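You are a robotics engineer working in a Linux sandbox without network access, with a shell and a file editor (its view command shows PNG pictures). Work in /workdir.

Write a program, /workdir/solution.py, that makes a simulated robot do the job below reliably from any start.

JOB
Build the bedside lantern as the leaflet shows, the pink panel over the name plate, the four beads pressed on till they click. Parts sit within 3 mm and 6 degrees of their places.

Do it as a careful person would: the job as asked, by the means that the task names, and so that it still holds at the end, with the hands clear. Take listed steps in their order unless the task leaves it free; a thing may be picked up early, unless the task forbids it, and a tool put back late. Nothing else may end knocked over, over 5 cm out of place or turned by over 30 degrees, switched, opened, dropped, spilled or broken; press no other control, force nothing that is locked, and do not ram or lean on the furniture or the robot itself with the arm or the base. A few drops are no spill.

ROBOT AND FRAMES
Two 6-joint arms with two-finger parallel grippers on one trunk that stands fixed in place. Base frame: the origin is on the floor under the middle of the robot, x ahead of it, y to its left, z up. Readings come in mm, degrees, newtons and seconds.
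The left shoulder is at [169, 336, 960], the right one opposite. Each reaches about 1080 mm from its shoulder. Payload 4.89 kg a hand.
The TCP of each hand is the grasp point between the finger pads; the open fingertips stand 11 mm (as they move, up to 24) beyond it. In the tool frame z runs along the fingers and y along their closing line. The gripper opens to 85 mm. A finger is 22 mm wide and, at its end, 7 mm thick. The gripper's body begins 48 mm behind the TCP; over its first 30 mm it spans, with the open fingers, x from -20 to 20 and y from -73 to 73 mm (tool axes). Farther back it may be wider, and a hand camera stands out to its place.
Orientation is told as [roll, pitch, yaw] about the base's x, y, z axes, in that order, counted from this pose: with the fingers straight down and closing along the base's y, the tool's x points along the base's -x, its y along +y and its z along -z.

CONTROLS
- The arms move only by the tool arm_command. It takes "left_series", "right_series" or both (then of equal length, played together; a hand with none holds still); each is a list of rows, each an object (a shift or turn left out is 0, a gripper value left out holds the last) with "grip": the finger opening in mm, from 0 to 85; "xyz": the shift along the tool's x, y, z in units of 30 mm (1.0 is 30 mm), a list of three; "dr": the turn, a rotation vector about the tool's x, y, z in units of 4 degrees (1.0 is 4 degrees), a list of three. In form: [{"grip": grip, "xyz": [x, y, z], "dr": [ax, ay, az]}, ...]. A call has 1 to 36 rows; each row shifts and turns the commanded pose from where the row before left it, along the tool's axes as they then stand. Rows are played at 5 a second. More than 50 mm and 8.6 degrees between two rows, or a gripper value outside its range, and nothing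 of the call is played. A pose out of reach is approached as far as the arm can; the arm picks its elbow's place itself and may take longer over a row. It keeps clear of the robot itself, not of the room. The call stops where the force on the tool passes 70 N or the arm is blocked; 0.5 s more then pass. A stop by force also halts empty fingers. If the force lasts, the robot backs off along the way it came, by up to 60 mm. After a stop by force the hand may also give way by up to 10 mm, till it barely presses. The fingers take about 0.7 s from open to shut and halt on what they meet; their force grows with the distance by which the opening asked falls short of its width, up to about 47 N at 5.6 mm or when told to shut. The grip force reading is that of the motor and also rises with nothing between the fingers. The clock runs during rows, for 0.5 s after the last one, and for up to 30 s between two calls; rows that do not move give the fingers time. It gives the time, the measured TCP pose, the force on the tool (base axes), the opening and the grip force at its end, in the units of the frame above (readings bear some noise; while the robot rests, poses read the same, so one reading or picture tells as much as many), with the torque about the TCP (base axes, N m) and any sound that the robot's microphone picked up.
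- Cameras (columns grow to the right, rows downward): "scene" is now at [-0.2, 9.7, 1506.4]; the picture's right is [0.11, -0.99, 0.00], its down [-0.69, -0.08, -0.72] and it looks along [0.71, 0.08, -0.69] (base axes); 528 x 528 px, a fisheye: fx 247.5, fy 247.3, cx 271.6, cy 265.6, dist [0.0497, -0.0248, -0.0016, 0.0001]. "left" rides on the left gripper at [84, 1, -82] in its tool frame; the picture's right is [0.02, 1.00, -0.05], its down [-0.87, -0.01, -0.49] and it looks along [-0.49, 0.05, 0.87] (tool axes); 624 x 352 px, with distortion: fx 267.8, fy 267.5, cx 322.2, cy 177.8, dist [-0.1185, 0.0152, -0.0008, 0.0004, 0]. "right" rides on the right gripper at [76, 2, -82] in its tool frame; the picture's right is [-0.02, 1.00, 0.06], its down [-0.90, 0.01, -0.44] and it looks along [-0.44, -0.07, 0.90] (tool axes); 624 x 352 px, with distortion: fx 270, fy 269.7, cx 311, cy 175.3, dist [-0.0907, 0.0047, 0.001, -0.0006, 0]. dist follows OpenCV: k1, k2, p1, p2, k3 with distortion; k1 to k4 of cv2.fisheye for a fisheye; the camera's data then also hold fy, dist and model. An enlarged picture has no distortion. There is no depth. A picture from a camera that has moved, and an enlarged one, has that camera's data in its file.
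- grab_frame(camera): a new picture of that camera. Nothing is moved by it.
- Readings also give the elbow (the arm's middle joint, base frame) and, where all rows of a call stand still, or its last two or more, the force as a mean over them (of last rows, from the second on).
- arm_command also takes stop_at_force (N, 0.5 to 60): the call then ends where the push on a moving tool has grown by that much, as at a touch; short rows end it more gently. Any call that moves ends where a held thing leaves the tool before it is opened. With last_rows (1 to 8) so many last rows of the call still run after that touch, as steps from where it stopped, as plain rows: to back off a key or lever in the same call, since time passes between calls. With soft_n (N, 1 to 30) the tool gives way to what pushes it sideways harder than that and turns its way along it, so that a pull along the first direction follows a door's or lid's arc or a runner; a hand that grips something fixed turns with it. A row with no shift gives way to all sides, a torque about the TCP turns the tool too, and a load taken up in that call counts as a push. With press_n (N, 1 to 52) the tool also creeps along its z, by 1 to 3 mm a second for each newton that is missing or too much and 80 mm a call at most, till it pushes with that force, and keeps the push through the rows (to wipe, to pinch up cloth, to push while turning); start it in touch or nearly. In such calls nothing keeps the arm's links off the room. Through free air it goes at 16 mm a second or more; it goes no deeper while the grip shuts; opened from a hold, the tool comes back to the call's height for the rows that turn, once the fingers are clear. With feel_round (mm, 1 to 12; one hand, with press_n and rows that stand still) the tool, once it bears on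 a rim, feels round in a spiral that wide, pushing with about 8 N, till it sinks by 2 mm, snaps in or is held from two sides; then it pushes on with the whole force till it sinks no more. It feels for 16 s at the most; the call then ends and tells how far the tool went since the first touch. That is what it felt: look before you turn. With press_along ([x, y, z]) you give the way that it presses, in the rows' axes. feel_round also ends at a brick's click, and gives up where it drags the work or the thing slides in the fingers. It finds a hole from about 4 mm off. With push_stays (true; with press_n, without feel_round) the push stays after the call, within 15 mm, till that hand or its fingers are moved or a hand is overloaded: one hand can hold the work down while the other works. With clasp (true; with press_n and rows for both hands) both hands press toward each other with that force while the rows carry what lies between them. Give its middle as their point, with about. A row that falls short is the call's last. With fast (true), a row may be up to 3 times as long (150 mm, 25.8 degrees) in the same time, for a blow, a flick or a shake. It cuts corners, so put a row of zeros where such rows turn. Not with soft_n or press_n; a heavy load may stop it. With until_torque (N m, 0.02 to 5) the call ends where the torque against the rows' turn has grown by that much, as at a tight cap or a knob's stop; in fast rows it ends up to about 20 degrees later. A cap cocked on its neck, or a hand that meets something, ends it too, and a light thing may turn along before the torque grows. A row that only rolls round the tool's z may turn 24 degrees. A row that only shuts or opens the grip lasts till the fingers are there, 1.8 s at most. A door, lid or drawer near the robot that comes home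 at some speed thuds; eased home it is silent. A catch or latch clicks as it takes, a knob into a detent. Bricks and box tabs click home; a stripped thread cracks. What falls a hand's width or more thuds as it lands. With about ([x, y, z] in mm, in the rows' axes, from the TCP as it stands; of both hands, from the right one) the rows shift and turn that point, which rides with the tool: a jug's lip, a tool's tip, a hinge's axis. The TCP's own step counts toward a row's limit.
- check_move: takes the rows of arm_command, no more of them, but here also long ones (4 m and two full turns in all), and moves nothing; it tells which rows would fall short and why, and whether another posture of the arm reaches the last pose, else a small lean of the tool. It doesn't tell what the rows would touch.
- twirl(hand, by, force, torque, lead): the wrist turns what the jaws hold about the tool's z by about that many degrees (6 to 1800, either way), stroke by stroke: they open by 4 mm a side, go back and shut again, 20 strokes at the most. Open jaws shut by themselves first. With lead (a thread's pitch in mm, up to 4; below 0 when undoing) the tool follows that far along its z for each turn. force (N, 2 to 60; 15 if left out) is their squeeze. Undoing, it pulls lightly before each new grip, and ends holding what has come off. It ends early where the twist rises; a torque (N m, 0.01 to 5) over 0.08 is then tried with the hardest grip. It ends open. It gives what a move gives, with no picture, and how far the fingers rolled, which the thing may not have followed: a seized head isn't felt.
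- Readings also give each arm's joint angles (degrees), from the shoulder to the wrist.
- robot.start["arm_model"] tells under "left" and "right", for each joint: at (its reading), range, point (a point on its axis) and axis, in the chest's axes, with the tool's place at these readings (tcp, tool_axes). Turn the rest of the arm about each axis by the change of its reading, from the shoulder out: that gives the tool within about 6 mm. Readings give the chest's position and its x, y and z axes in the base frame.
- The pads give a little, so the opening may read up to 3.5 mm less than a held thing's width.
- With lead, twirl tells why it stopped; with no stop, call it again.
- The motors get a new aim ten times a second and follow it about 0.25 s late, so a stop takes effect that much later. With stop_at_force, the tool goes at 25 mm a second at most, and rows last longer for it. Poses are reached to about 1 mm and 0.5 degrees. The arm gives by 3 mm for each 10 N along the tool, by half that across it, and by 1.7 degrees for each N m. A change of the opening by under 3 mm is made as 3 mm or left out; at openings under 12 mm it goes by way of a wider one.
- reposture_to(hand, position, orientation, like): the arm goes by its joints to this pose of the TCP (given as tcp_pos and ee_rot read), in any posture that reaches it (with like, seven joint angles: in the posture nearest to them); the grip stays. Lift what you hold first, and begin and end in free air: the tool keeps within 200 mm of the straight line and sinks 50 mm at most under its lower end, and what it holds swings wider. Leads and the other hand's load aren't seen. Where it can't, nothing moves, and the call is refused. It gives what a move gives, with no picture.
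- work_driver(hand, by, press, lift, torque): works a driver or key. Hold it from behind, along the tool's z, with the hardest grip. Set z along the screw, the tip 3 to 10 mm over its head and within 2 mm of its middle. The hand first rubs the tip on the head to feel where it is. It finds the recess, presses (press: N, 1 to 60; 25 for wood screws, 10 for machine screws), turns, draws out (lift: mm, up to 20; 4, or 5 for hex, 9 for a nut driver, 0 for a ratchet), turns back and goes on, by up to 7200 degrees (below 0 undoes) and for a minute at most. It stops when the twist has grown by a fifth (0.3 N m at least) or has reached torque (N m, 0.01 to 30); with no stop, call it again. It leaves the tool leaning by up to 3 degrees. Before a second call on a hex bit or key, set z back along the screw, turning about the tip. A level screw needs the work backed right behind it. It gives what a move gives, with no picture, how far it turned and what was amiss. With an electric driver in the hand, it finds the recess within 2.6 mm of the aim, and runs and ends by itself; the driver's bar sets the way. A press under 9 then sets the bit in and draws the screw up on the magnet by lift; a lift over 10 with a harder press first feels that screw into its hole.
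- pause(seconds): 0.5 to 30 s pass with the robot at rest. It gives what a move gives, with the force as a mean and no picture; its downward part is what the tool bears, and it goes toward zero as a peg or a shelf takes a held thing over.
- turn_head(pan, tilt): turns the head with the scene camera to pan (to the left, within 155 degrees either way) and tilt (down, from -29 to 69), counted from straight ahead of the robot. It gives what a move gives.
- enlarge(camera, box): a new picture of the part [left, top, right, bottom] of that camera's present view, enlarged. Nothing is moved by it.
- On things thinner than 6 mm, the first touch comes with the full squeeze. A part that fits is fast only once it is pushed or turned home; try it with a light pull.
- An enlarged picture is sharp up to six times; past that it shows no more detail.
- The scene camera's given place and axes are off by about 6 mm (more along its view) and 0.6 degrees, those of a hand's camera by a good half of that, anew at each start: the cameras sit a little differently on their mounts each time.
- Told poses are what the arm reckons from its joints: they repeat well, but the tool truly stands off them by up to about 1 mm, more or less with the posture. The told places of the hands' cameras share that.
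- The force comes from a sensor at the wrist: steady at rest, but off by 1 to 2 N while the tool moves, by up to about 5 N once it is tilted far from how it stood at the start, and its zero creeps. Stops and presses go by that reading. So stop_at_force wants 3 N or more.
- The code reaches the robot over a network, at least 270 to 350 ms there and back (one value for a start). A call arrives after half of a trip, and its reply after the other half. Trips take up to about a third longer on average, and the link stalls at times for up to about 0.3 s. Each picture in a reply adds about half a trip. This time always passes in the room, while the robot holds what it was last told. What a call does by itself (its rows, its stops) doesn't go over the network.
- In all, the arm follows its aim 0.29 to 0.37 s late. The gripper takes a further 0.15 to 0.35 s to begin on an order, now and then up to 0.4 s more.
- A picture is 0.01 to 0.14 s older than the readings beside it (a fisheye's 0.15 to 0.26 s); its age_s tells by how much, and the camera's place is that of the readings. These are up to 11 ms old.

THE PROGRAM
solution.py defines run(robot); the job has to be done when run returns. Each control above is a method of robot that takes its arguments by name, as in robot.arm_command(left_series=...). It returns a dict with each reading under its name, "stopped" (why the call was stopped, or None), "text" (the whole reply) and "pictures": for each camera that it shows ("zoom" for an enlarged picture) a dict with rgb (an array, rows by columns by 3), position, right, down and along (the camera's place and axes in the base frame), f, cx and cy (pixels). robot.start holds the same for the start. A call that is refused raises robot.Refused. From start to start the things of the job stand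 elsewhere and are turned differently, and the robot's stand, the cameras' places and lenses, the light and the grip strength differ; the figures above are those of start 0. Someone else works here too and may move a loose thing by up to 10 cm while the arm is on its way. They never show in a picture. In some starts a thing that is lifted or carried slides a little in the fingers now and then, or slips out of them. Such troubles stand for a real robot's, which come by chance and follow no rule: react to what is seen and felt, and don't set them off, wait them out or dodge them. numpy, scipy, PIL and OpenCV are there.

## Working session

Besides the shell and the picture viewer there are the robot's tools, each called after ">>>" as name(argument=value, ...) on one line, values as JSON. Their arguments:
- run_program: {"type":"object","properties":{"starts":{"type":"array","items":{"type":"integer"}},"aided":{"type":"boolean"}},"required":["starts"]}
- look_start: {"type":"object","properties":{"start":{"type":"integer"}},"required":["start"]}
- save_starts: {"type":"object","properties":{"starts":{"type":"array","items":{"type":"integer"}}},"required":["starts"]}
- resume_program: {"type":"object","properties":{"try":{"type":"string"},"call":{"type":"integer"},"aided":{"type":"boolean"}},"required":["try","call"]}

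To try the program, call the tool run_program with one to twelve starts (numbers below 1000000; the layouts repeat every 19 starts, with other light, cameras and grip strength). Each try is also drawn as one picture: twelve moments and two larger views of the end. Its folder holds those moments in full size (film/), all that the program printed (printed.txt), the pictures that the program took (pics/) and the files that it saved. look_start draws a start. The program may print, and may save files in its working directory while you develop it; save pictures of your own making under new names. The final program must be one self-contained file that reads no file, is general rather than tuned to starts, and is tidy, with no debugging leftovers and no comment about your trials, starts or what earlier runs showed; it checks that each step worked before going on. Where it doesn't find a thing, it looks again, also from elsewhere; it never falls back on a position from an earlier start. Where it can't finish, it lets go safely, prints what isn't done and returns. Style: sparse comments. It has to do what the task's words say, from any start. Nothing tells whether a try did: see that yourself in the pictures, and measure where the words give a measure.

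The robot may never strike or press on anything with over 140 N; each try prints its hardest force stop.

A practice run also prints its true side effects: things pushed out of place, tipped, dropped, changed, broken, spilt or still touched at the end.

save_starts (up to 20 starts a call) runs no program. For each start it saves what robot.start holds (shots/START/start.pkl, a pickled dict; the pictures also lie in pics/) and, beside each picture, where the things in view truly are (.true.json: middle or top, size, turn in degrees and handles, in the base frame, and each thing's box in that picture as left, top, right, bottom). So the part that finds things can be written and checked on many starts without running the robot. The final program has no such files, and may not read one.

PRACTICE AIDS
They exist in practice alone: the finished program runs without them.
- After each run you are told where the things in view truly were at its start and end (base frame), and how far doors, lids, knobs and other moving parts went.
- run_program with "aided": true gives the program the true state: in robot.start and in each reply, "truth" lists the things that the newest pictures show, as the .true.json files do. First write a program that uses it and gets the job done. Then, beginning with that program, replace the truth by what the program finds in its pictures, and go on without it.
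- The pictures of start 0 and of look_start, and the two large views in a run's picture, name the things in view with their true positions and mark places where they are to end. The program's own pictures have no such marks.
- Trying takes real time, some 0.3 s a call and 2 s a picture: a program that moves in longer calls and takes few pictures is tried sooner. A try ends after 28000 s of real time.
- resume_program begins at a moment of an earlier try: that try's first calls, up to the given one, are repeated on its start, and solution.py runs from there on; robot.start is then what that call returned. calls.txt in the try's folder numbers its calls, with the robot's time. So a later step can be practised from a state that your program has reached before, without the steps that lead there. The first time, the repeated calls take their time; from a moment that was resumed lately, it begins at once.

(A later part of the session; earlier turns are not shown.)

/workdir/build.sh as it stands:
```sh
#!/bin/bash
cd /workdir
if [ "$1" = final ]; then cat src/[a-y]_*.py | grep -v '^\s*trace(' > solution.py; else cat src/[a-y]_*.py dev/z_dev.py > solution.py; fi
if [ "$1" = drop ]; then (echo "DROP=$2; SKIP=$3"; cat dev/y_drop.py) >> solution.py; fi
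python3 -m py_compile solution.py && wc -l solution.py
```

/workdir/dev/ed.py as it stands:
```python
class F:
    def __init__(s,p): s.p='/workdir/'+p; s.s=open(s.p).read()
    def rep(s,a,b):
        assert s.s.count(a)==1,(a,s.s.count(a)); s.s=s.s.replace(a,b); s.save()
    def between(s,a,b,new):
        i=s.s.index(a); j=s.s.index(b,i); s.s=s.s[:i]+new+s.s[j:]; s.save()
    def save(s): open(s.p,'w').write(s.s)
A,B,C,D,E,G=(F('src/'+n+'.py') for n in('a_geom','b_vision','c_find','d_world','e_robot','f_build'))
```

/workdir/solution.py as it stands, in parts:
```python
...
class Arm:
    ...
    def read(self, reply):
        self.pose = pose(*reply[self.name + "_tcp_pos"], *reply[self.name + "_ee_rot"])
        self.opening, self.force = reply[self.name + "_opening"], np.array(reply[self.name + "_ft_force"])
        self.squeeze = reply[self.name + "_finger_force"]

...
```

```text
truly, at the end (base frame, mm): lantern base middle [694.0, 13.0, 766.0], turned 33.0 degrees; battery candle middle [694.0, 13.0, 807.0], turned 94.0 degrees; corner post middle [708.0, 75.0, 830.0], turned 33.0 degrees; corner post middle [632.0, 26.0, 830.0], turned 33.0 degrees; corner post middle [681.0, -50.0, 830.0], turned 123.0 degrees; corner post middle [757.0, -1.0, 830.0], turned 33.0 degrees; yellow lantern panel middle [732.0, 37.0, 829.0], turned 123.0 degrees; pink lantern panel middle [719.0, -25.0, 829.0], turned 33.0 degrees; green lantern panel middle [670.0, 50.0, 829.0], turned 33.0 degrees; blue lantern panel middle [657.0, -11.0, 829.0], turned 123.0 degrees; lantern roof middle [695.0, 12.0, 899.0], turned -57.0 degrees; roof bead middle [631.0, 26.0, 899.0], turned -14.0 degrees; roof bead middle [708.0, 75.0, 899.0], turned 94.0 degrees; roof bead middle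 [681.0, -50.0, 899.0], turned 38.0 degrees; roof bead middle [757.0, -1.0, 899.0], turned 176.0 degrees; pink pyjama shorts middle [649.0, -560.0, 783.0], its own corners (two of the hem, then the upper outer ends) [[638.0, -605.0, 751.0], [768.0, -597.0, 751.0], [768.0, -493.0, 755.0], [620.0, -466.0, 752.0]], the middle of its top edge [725.0, -540.0, 751.0], 18% lying open




































































































































































































































































































































































































































































































































































































































































































































































































































































































































































































































































































































































































































































































































































































































































































































































































































































































































































































































































































































































































































































































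
































































































































































































































































































































































































































55 SETBACK the base isn't where it was seen; 375 END [] cpu 62

start 333: the program ran to its end; ended at 754 s after 332 calls; force stops 0; side effects: none; picture: runs/037_start333/film.png
truly, at the start (base frame, mm): lantern base middle [657.0, 119.0, 748.0], turned 0.0 degrees; battery candle middle [812.0, -204.0, 769.0], turned -101.0 degrees; corner post middle [641.0, -300.0, 817.0], turned -76.0 degrees; corner post middle [628.0, -247.0, 817.0], turned -76.0 degrees; corner post middle [615.0, -194.0, 817.0], turned -76.0 degrees; corner post middle [601.0, -141.0, 817.0], turned 102.0 degrees; yellow lantern panel middle [475.0, 416.0, 796.0], turned 100.0 degrees; pink lantern panel middle [524.0, 425.0, 796.0], turned 100.0 degrees; blue lantern panel middle [494.0, 307.0, 796.0], turned 100.0 degrees; green lantern panel middle [543.0, 315.0, 796.0], turned 100.0 degrees; lantern roof middle [640.0, 371.0, 751.0], turned -72.0 degrees; roof bead middle [695.0, -239.0, 744.0], turned 114.0 degrees; roof bead middle [758.0, -125.0, 744.0], turned 154.0 degrees; roof bead middle [735.0, -215.0, 744.0], turned -112.0 degrees; roof bead middle [762.0, -251.0, 744.0], turned -80.0 degrees; lantern post tray middle [708.0, -199.0, 743.0], turned 104.0 degrees
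truly, at the end (base frame, mm): lantern base middle [657.0, 119.0, 748.0], turned -1.0 degrees; battery candle middle [658.0, 119.0, 794.0], turned -71.0 degrees; corner post middle [608.0, 170.0, 820.0], turned 89.0 degrees; corner post middle [606.0, 69.0, 820.0], turned -91.0 degrees; corner post middle [707.0, 68.0, 820.0], turned 89.0 degrees; yellow lantern panel middle [708.0, 118.0, 819.0], turned -91.0 degrees; pink lantern panel middle [657.0, 68.0, 819.0], turned -1.0 degrees; blue lantern panel middle [659.0, 169.0, 819.0], turned 179.0 degrees; green lantern panel middle [607.0, 119.0, 819.0], turned 89.0 degrees; lantern roof middle [657.0, 118.0, 897.0], turned -91.0 degrees; roof bead middle [708.0, 169.0, 897.0], turned 24.0 degrees; roof bead middle [707.0, 68.0, 897.0], turned 138.0 degrees; roof bead middle [607.0, 170.0, 897.0], turned -118.0 degrees; roof bead middle [606.0, 69.0, 897.0], turned -51.0 degrees; lantern panel tray middle [592.0, 381.0, 743.0], turned 100.0 degrees




































































































































































































































































































































































































































































































































































































































































































































































































































































































































































































































































































































































































































































































































































































































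













































































































































































































































































































































































































































































































































































































































































































































































































































































































































































































































































































































332 END [] cpu 55

start 334: the program ran to its end; ended at 742 s after 325 calls; force stops 0; side effects: none; picture: runs/037_start334/film.png
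truly, at the start (base frame, mm): lantern base middle [768.0, -180.0, 766.0], turned -114.0 degrees; battery candle middle [692.0, -462.0, 784.0], turned 163.0 degrees; corner post middle [529.0, -502.0, 827.0], turned -88.0 degrees; corner post middle [527.0, -453.0, 827.0], turned -88.0 degrees; corner post middle [526.0, -405.0, 827.0], turned -88.0 degrees; corner post middle [524.0, -357.0, 827.0], turned -88.0 degrees; yellow lantern panel middle [623.0, 80.0, 808.0], turned 81.0 degrees; pink lantern panel middle [638.0, 178.0, 808.0], turned 81.0 degrees; blue lantern panel middle [683.0, 171.0, 808.0], turned 81.0 degrees; green lantern panel middle [667.0, 74.0, 808.0], turned 81.0 degrees; lantern roof middle [758.0, 121.0, 768.0], turned 170.0 degrees; roof bead middle [643.0, -503.0, 762.0], turned -45.0 degrees; roof bead middle [633.0, -456.0, 762.0], turned -7.0 degrees; roof bead middle [680.0, -515.0, 762.0], turned -97.0 degrees; roof bead middle [581.0, -451.0, 762.0], turned 34.0 degrees; lantern panel tray middle [726.0, 114.0, 761.0], turned 81.0 degrees
truly, at the end (base frame, mm): lantern base middle [730.0, -150.0, 766.0], turned -109.0 degrees; corner post middle [674.0, -177.0, 829.0], turned 160.0 degrees; corner post middle [702.0, -93.0, 829.0], turned 71.0 degrees; corner post middle [758.0, -206.0, 829.0], turned -19.0 degrees; yellow lantern panel middle [716.0, -192.0, 828.0], turned -19.0 degrees; pink lantern panel middle [689.0, -135.0, 828.0], turned 71.0 degrees; blue lantern panel middle [772.0, -164.0, 828.0], turned 71.0 degrees; green lantern panel middle [744.0, -107.0, 828.0], turned -19.0 degrees; lantern roof middle [730.0, -149.0, 898.0], turned -19.0 degrees; roof bead middle [702.0, -93.0, 897.0], turned 1.0 degrees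; roof bead middle [674.0, -177.0, 897.0], turned -178.0 degrees; pink pyjama shorts middle [613.0, -699.0, 783.0], its own corners (two of the hem, then the upper outer ends) [[596.0, -742.0, 751.0], [725.0, -754.0, 751.0], [741.0, -651.0, 755.0], [599.0, -602.0, 752.0]], the middle of its top edge [691.0, -691.0, 751.0], 18% lying open; lantern post tray middle [605.0, -426.0, 762.0], turned 92.0 degrees






































































































































































































































































































































































































































































































































































































































































































































































































































































































































































































































































































































































































































































































































































































































































































































































































































































































































































































































































































































































































































































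











































































































































































































































































































































































































































































































325 END [] cpu 46

start 335: the program ran to its end; ended at 732 s after 330 calls; force stops 0; side effects: none; picture: runs/037_start335/film.png
truly, at the start (base frame, mm): lantern base middle [681.0, 8.0, 749.0], turned -24.0 degrees; battery candle middle [536.0, -277.0, 769.0], turned -58.0 degrees; corner post middle [732.0, -209.0, 814.0], turned 82.0 degrees; corner post middle [725.0, -260.0, 814.0], turned 82.0 degrees; corner post middle [718.0, -312.0, 814.0], turned 82.0 degrees; corner post middle [711.0, -364.0, 814.0], turned 82.0 degrees; yellow lantern panel middle [794.0, 310.0, 794.0], turned -96.0 degrees; pink lantern panel middle [735.0, 210.0, 794.0], turned -96.0 degrees; blue lantern panel middle [747.0, 315.0, 794.0], turned -96.0 degrees; green lantern panel middle [783.0, 204.0, 794.0], turned -96.0 degrees; lantern roof middle [634.0, 263.0, 752.0], turned 74.0 degrees; roof bead middle [681.0, -178.0, 745.0], turned 151.0 degrees; roof bead middle [645.0, -342.0, 745.0], turned -66.0 degrees; roof bead middle [583.0, -215.0, 745.0], turned 103.0 degrees; lantern post tray middle [637.0, -275.0, 744.0], turned -98.0 degrees; lantern panel tray middle [685.0, 269.0, 744.0], turned -96.0 degrees
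truly, at the end (base frame, mm): lantern base middle [681.0, 8.0, 749.0], turned -24.0 degrees; battery candle middle [681.0, 8.0, 793.0], turned -37.0 degrees; corner post middle [706.0, -55.0, 817.0], turned 66.0 degrees; corner post middle [618.0, -16.0, 817.0], turned 156.0 degrees; corner post middle [657.0, 72.0, 817.0], turned 67.0 degrees; corner post middle [745.0, 33.0, 817.0], turned 67.0 degrees; yellow lantern panel middle [726.0, -11.0, 816.0], turned -114.0 degrees; pink lantern panel middle [662.0, -36.0, 816.0], turned 156.0 degrees; blue lantern panel middle [701.0, 52.0, 816.0], turned 156.0 degrees; green lantern panel middle [638.0, 28.0, 816.0], turned 66.0 degrees; lantern roof middle [681.0, 8.0, 891.0], turned 66.0 degrees; roof bead middle [706.0, -55.0, 891.0], turned 111.0 degrees; roof bead middle [618.0, -16.0, 891.0], turned -46.0 degrees; roof bead middle [745.0, 33.0, 891.0], turned 99.0 degrees; roof bead middle [657.0, 72.0, 891.0], turned 155.0 degrees; pink pyjama shorts middle [655.0, -593.0, 765.0], its own corners (two of the hem, then the upper outer ends) [[641.0, -637.0, 733.0], [771.0, -638.0, 733.0], [778.0, -534.0, 737.0], [632.0, -497.0, 734.0]], the middle of its top edge [732.0, -578.0, 733.0], 18% lying open































































































































































































































































































































































































































































































































































































































































































































































































































































































































































































































































































































































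


















































































































































































































































































































































































































































































































































































































































































































































































































































































































































































































































































































































































































































































































































































































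330 END [] cpu 74

start 336: the program ran to its end; ended at 755 s after 332 calls; force stops 0; side effects: none; picture: runs/037_start336/film.png
truly, at the start (base frame, mm): lantern base middle [701.0, -56.0, 765.0], turned 86.0 degrees; battery candle middle [729.0, -321.0, 786.0], turned -69.0 degrees; corner post middle [520.0, -378.0, 835.0], turned -104.0 degrees; corner post middle [533.0, -324.0, 835.0], turned -104.0 degrees; corner post middle [547.0, -270.0, 835.0], turned -104.0 degrees; corner post middle [561.0, -217.0, 835.0], turned -104.0 degrees; yellow lantern panel middle [676.0, 155.0, 813.0], turned 85.0 degrees; pink lantern panel middle [686.0, 268.0, 813.0], turned 85.0 degrees; green lantern panel middle [635.0, 272.0, 813.0], turned 85.0 degrees; blue lantern panel middle [625.0, 160.0, 813.0], turned 85.0 degrees; lantern roof middle [798.0, 201.0, 768.0], turned 176.0 degrees; roof bead middle [621.0, -333.0, 761.0], turned 132.0 degrees; roof bead middle [725.0, -421.0, 761.0], turned 97.0 degrees; roof bead middle [590.0, -317.0, 761.0], turned -120.0 degrees; roof bead middle [636.0, -407.0, 761.0], turned 76.0 degrees; lantern post tray middle [628.0, -320.0, 760.0], turned 76.0 degrees
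truly, at the end (base frame, mm): lantern base middle [701.0, -56.0, 765.0], turned 85.0 degrees; battery candle middle [700.0, -56.0, 812.0], turned -44.0 degrees; corner post middle [654.0, -1.0, 838.0], turned -95.0 degrees; corner post middle [645.0, -103.0, 838.0], turned 85.0 degrees; corner post middle [748.0, -111.0, 838.0], turned 175.0 degrees; corner post middle [756.0, -9.0, 838.0], turned -95.0 degrees; yellow lantern panel middle [706.0, -5.0, 837.0], turned 176.0 degrees; pink lantern panel middle [753.0, -60.0, 837.0], turned -94.0 degrees; green lantern panel middle [649.0, -53.0, 837.0], turned -95.0 degrees; blue lantern panel middle [697.0, -108.0, 837.0], turned 175.0 degrees; lantern roof middle [701.0, -56.0, 916.0], turned 175.0 degrees; roof bead middle [645.0, -104.0, 916.0], turned 142.0 degrees; roof bead middle [756.0, -9.0, 916.0], turned 136.0 degrees; roof bead middle [748.0, -111.0, 916.0], turned 146.0 degrees; pink pyjama shorts middle [598.0, -615.0, 780.0], its own corners (two of the hem, then the upper outer ends) [[579.0, -658.0, 748.0], [708.0, -674.0, 748.0], [727.0, -571.0, 752.0], [587.0, -518.0, 749.0]], the middle of its top edge [676.0, -609.0, 748.0], 18% lying open













































































































































































































































































































































































































































































































































































































































































































































































































































































































































































































































































































































































































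




































































































































































































































































































































































































































































































































































































































































































































































































































































































































































































































































































































































































































































































































































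332 END [] cpu 56

start 337: the program ran to its end; ended at 743 s after 347 calls; force stops 0; side effects: none; picture: runs/037_start337/film.png
truly, at the start (base frame, mm): lantern base middle [657.0, 89.0, 762.0], turned 115.0 degrees; battery candle middle [584.0, 264.0, 780.0], turned 147.0 degrees; corner post middle [730.0, 394.0, 822.0], turned 93.0 degrees; corner post middle [732.0, 346.0, 822.0], turned 93.0 degrees; corner post middle [735.0, 298.0, 822.0], turned 93.0 degrees; corner post middle [738.0, 250.0, 822.0], turned 93.0 degrees; yellow lantern panel middle [723.0, -145.0, 804.0], turned -75.0 degrees; pink lantern panel middle [765.0, -134.0, 804.0], turned -75.0 degrees; blue lantern panel middle [791.0, -229.0, 804.0], turned -75.0 degrees; green lantern panel middle [747.0, -240.0, 804.0], turned -75.0 degrees; lantern roof middle [638.0, -235.0, 765.0], turned 17.0 degrees; roof bead middle [562.0, 375.0, 758.0], turned 103.0 degrees; roof bead middle [594.0, 409.0, 758.0], turned -13.0 degrees; roof bead middle [650.0, 370.0, 758.0], turned -152.0 degrees; roof bead middle [622.0, 280.0, 758.0], turned 137.0 degrees; lantern post tray middle [655.0, 318.0, 758.0], turned -87.0 degrees
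truly, at the end (base frame, mm): lantern base middle [657.0, 88.0, 762.0], turned 115.0 degrees; battery candle middle [658.0, 88.0, 803.0], turned 128.0 degrees; corner post middle [598.0, 110.0, 825.0], turned 115.0 degrees; corner post middle [636.0, 30.0, 825.0], turned -65.0 degrees; corner post middle [716.0, 67.0, 825.0], turned -155.0 degrees; corner post middle [679.0, 148.0, 825.0], turned 115.0 degrees; yellow lantern panel middle [639.0, 129.0, 824.0], turned 25.0 degrees; pink lantern panel middle [698.0, 107.0, 824.0], turned 115.0 degrees; blue lantern panel middle [617.0, 69.0, 824.0], turned 115.0 degrees; lantern roof middle [657.0, 88.0, 893.0], turned 26.0 degrees; roof bead middle [598.0, 110.0, 893.0], turned 84.0 degrees; roof bead middle [716.0, 67.0, 893.0], turned -33.0 degrees; roof bead middle [636.0, 29.0, 893.0], turned 129.0 degrees; roof bead middle [679.0, 148.0, 893.0], turned 164.0 degrees



















































































































































































































































































































































































































































































































































































































































































































































































































































































































































































































































































































































































































































































































































































































































































































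




































































































































































































































































































































































































































































































































































































































































































































































































































































































































































297 SETBACK bead it isn't where it was seen; 302 SETBACK bead it isn't where it was seen; 347 END [] cpu 53

start 338: the program ran to its end; ended at 780 s after 343 calls; force stops 0; side effects: none; picture: runs/037_start338/film.png
truly, at the start (base frame, mm): lantern base middle [744.0, 21.0, 763.0], turned 71.0 degrees; battery candle middle [684.0, -264.0, 784.0], turned 77.0 degrees; corner post middle [549.0, -394.0, 831.0], turned 99.0 degrees; corner post middle [539.0, -340.0, 831.0], turned 11.0 degrees; corner post middle [529.0, -287.0, 831.0], turned -172.0 degrees; corner post middle [520.0, -234.0, 831.0], turned -79.0 degrees; yellow lantern panel middle [560.0, 215.0, 810.0], turned 86.0 degrees; pink lantern panel middle [510.0, 218.0, 810.0], turned 86.0 degrees; green lantern panel middle [517.0, 328.0, 810.0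], turned 86.0 degrees; blue lantern panel middle [555.0, 334.0, 808.0], turned 83.0 degrees; lantern roof middle [671.0, 292.0, 766.0], turned -84.0 degrees; roof bead middle [567.0, -262.0, 759.0], turned -167.0 degrees; roof bead middle [697.0, -347.0, 759.0], turned 70.0 degrees; roof bead middle [629.0, -300.0, 759.0], turned -4.0 degrees; roof bead middle [547.0, -208.0, 759.0], turned -93.0 degrees; lantern panel tray middle [621.0, 266.0, 758.0], turned 86.0 degrees
truly, at the end (base frame, mm): lantern base middle [743.0, 21.0, 763.0], turned 71.0 degrees; battery candle middle [743.0, 21.0, 809.0], turned 165.0 degrees; corner post middle [680.0, -9.0, 834.0], turned -19.0 degrees; corner post middle [713.0, 85.0, 834.0], turned 161.0 degrees; yellow lantern panel middle [760.0, 69.0, 833.0], turned 161.0 degrees; pink lantern panel middle [790.0, 5.0, 833.0], turned 71.0 degrees; green lantern panel middle [696.0, 38.0, 833.0], turned -110.0 degrees; blue lantern panel middle [727.0, -26.0, 833.0], turned -19.0 degrees; lantern roof middle [743.0, 22.0, 911.0], turned -109.0 degrees; roof bead middle [713.0, 85.0, 910.0], turned -112.0 degrees; roof bead middle [774.0, -42.0, 910.0], turned 51.0 degrees; roof bead middle [807.0, 52.0, 910.0], turned 144.0 degrees; pink pyjama shorts middle [654.0, -574.0, 779.0], its own corners (two of the hem, then the upper outer ends) [[642.0, -619.0, 747.0], [771.0, -614.0, 747.0], [774.0, -510.0, 751.0], [627.0, -479.0, 748.0]], the middle of its top edge [730.0, -556.0, 747.0], 18% lying open
























































































































































































































































































































































































































































































































































































































































































































































































































































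











































































































































































































































































































































































































































































































































































































































































































































































































































































































































































































































































































































































































































































































































































































































































































































































































































































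61 SETBACK candle it isn't where it was seen; 343 END [] cpu 73

start 339: the program ran to its end; ended at 740 s after 330 calls; force stops 0; side effects: none; picture: runs/037_start339/film.png
truly, at the start (base frame, mm): lantern base middle [601.0, -131.0, 753.0], turned -73.0 degrees; battery candle middle [558.0, -398.0, 773.0], turned 163.0 degrees; corner post middle [671.0, -265.0, 817.0], turned -87.0 degrees; corner post middle [672.0, -315.0, 817.0], turned 92.0 degrees; corner post middle [674.0, -366.0, 817.0], turned 92.0 degrees; corner post middle [676.0, -416.0, 817.0], turned -178.0 degrees; yellow lantern panel middle [687.0, 177.0, 797.0], turned -94.0 degrees; pink lantern panel middle [734.0, 174.0, 797.0], turned -94.0 degrees; blue lantern panel middle [695.0, 280.0, 797.0], turned -94.0 degrees; green lantern panel middle [741.0, 276.0, 797.0], turned -94.0 degrees; lantern roof middle [587.0, 214.0, 756.0], turned -94.0 degrees; roof bead middle [601.0, -343.0, 750.0], turned 83.0 degrees; roof bead middle [645.0, -386.0, 750.0], turned -100.0 degrees; roof bead middle [499.0, -445.0, 750.0], turned -37.0 degrees; roof bead middle [601.0, -286.0, 750.0], turned -118.0 degrees; lantern post tray middle [591.0, -343.0, 749.0], turned -88.0 degrees
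truly, at the end (base frame, mm): lantern base middle [601.0, -131.0, 753.0], turned -73.0 degrees; battery candle middle [602.0, -131.0, 796.0], turned -175.0 degrees; corner post middle [570.0, -189.0, 820.0], turned -163.0 degrees; corner post middle [543.0, -100.0, 820.0], turned -73.0 degrees; corner post middle [633.0, -73.0, 820.0], turned -163.0 degrees; corner post middle [660.0, -162.0, 820.0], turned -73.0 degrees; yellow lantern panel middle [616.0, -176.0, 819.0], turned 17.0 degrees; pink lantern panel middle [556.0, -145.0, 819.0], turned -73.0 degrees; blue lantern panel middle [646.0, -117.0, 819.0], turned 107.0 degrees; green lantern panel middle [588.0, -86.0, 819.0], turned -163.0 degrees; lantern roof middle [601.0, -132.0, 891.0], turned -163.0 degrees; roof bead middle [660.0, -162.0, 891.0], turned 99.0 degrees; roof bead middle [570.0, -189.0, 891.0], turned -85.0 degrees; roof bead middle [543.0, -100.0, 891.0], turned -34.0 degrees; roof bead middle [633.0, -73.0, 891.0], turned -101.0 degrees; pink pyjama shorts middle [627.0, -621.0, 770.0], its own corners (two of the hem, then the upper outer ends) [[616.0, -666.0, 738.0], [745.0, -659.0, 738.0], [746.0, -555.0, 742.0], [598.0, -527.0, 739.0]], the middle of its top edge [702.0, -602.0, 738.0], 18% lying open






























































































































































































































































































































































































































































































































































































































































































































































































































































































































































































































































































































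





























































































































































































































































































































































































































































































































































































































































































































































































































































































































































































































































































































































































































































































































































































































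70 CAUGHT candle 4.3; 330 END [] cpu 51

start 340: the program ran to its end; ended at 776 s after 339 calls; force stops 0; side effects: none; picture: runs/037_start340/film.png
truly, at the start (base frame, mm): lantern base middle [626.0, -74.0, 766.0], turned -102.0 degrees; battery candle middle [481.0, -317.0, 787.0], turned 119.0 degrees; corner post middle [608.0, -324.0, 835.0], turned 166.0 degrees; corner post middle [598.0, -377.0, 835.0], turned 79.0 degrees; corner post middle [587.0, -430.0, 835.0], turned 79.0 degrees; corner post middle [577.0, -483.0, 835.0], turned 79.0 degrees; yellow lantern panel middle [713.0, 215.0, 814.0], turned -110.0 degrees; pink lantern panel middle [676.0, 111.0, 814.0], turned -110.0 degrees; blue lantern panel middle [760.0, 198.0, 814.0], turned -110.0 degrees; green lantern panel middle [723.0, 94.0, 814.0], turned -110.0 degrees; lantern roof middle [585.0, 200.0, 770.0], turned -19.0 degrees; roof bead middle [475.0, -474.0, 763.0], turned -155.0 degrees; roof bead middle [434.0, -386.0, 763.0], turned 163.0 degrees; roof bead middle [541.0, -431.0, 763.0], turned 171.0 degrees; roof bead middle [559.0, -326.0, 763.0], turned 86.0 degrees; lantern post tray middle [506.0, -387.0, 762.0], turned -101.0 degrees
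truly, at the end (base frame, mm): lantern base middle [627.0, -74.0, 766.0], turned -102.0 degrees; battery candle middle [627.0, -74.0, 812.0], turned 152.0 degrees; corner post middle [567.0, -112.0, 838.0], turned 78.0 degrees; corner post middle [588.0, -14.0, 838.0], turned 78.0 degrees; corner post middle [686.0, -35.0, 838.0], turned 167.0 degrees; corner post middle [665.0, -133.0, 838.0], turned 168.0 degrees; yellow lantern panel middle [616.0, -123.0, 837.0], turned 168.0 degrees; pink lantern panel middle [577.0, -63.0, 837.0], turned 78.0 degrees; blue lantern panel middle [675.0, -85.0, 837.0], turned 78.0 degrees; green lantern panel middle [637.0, -24.0, 837.0], turned 168.0 degrees; lantern roof middle [626.0, -73.0, 914.0], turned -12.0 degrees; roof bead middle [686.0, -35.0, 914.0], turned -33.0 degrees; roof bead middle [665.0, -133.0, 914.0], turned 166.0 degrees; roof bead middle [588.0, -14.0, 914.0], turned 174.0 degrees; roof bead middle [567.0, -112.0, 914.0], turned 104.0 degrees; pink pyjama shorts middle [523.0, -656.0, 782.0], its own corners (two of the hem, then the upper outer ends) [[504.0, -699.0, 750.0], [633.0, -713.0, 750.0], [651.0, -610.0, 754.0], [510.0, -559.0, 751.0]], the middle of its top edge [600.0, -649.0, 750.0], 18% lying open












































































































































































































































































































































































































































































































































































































































































































































































































































































































































































































































































































































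
























































































































































































































































































































































































































































































































































































































































































































































































































































































































































































































































































































































































































































































































































































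233 SETBACK roof it isn't where it was seen; 339 END [] cpu 56

start 341: the program ran to its end; ended at 760 s after 336 calls; force stops 0; side effects: none; picture: runs/037_start341/film.png
truly, at the start (base frame, mm): lantern base middle [656.0, 136.0, 766.0], turned -36.0 degrees; battery candle middle [658.0, -161.0, 787.0], turned 154.0 degrees; corner post middle [612.0, -216.0, 834.0], turned -80.0 degrees; corner post middle [603.0, -163.0, 834.0], turned -80.0 degrees; corner post middle [594.0, -109.0, 834.0], turned -80.0 degrees; corner post middle [584.0, -55.0, 834.0], turned -80.0 degrees; yellow lantern panel middle [495.0, 323.0, 813.0], turned 106.0 degrees; pink lantern panel middle [447.0, 310.0, 813.0], turned 106.0 degrees; blue lantern panel middle [417.0, 417.0, 813.0], turned 106.0 degrees; green lantern panel middle [466.0, 431.0, 813.0], turned 106.0 degrees; lantern roof middle [580.0, 404.0, 769.0], turned -79.0 degrees; roof bead middle [773.0, -161.0, 762.0], turned -155.0 degrees; roof bead middle [757.0, -38.0, 762.0], turned -25.0 degrees; roof bead middle [689.0, -211.0, 762.0], turned 40.0 degrees; roof bead middle [715.0, -82.0, 762.0], turned 127.0 degrees; lantern panel tray middle [537.0, 393.0, 760.0], turned 106.0 degrees
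truly, at the end (base frame, mm): lantern base middle [656.0, 136.0, 766.0], turned -36.0 degrees; battery candle middle [656.0, 135.0, 812.0], turned -32.0 degrees; corner post middle [645.0, 206.0, 838.0], turned 144.0 degrees; corner post middle [585.0, 125.0, 838.0], turned -36.0 degrees; corner post middle [667.0, 65.0, 838.0], turned -126.0 degrees; corner post middle [726.0, 147.0, 838.0], turned -36.0 degrees; yellow lantern panel middle [697.0, 107.0, 837.0], turned -126.0 degrees; pink lantern panel middle [626.0, 94.0, 837.0], turned 144.0 degrees; blue lantern panel middle [685.0, 176.0, 837.0], turned -36.0 degrees; green lantern panel middle [614.0, 166.0, 837.0], turned 54.0 degrees; lantern roof middle [656.0, 136.0, 915.0], turned -126.0 degrees; roof bead middle [585.0, 125.0, 914.0], turned -130.0 degrees; roof bead middle [667.0, 65.0, 914.0], turned 0.0 degrees; roof bead middle [645.0, 206.0, 914.0], turned 34.0 degrees; roof bead middle [726.0, 147.0, 914.0], turned 151.0 degrees; lantern panel tray middle [536.0, 393.0, 760.0], turned 106.0 degrees





























































































































































































































































































































































































































































































































































































































































































































































































































































































































































































































































































































































































































































































































































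




















































































































































































































































































































































































































































































































































































































































































































































































































































































































































































































































































































































































































336 END [] cpu 60
```

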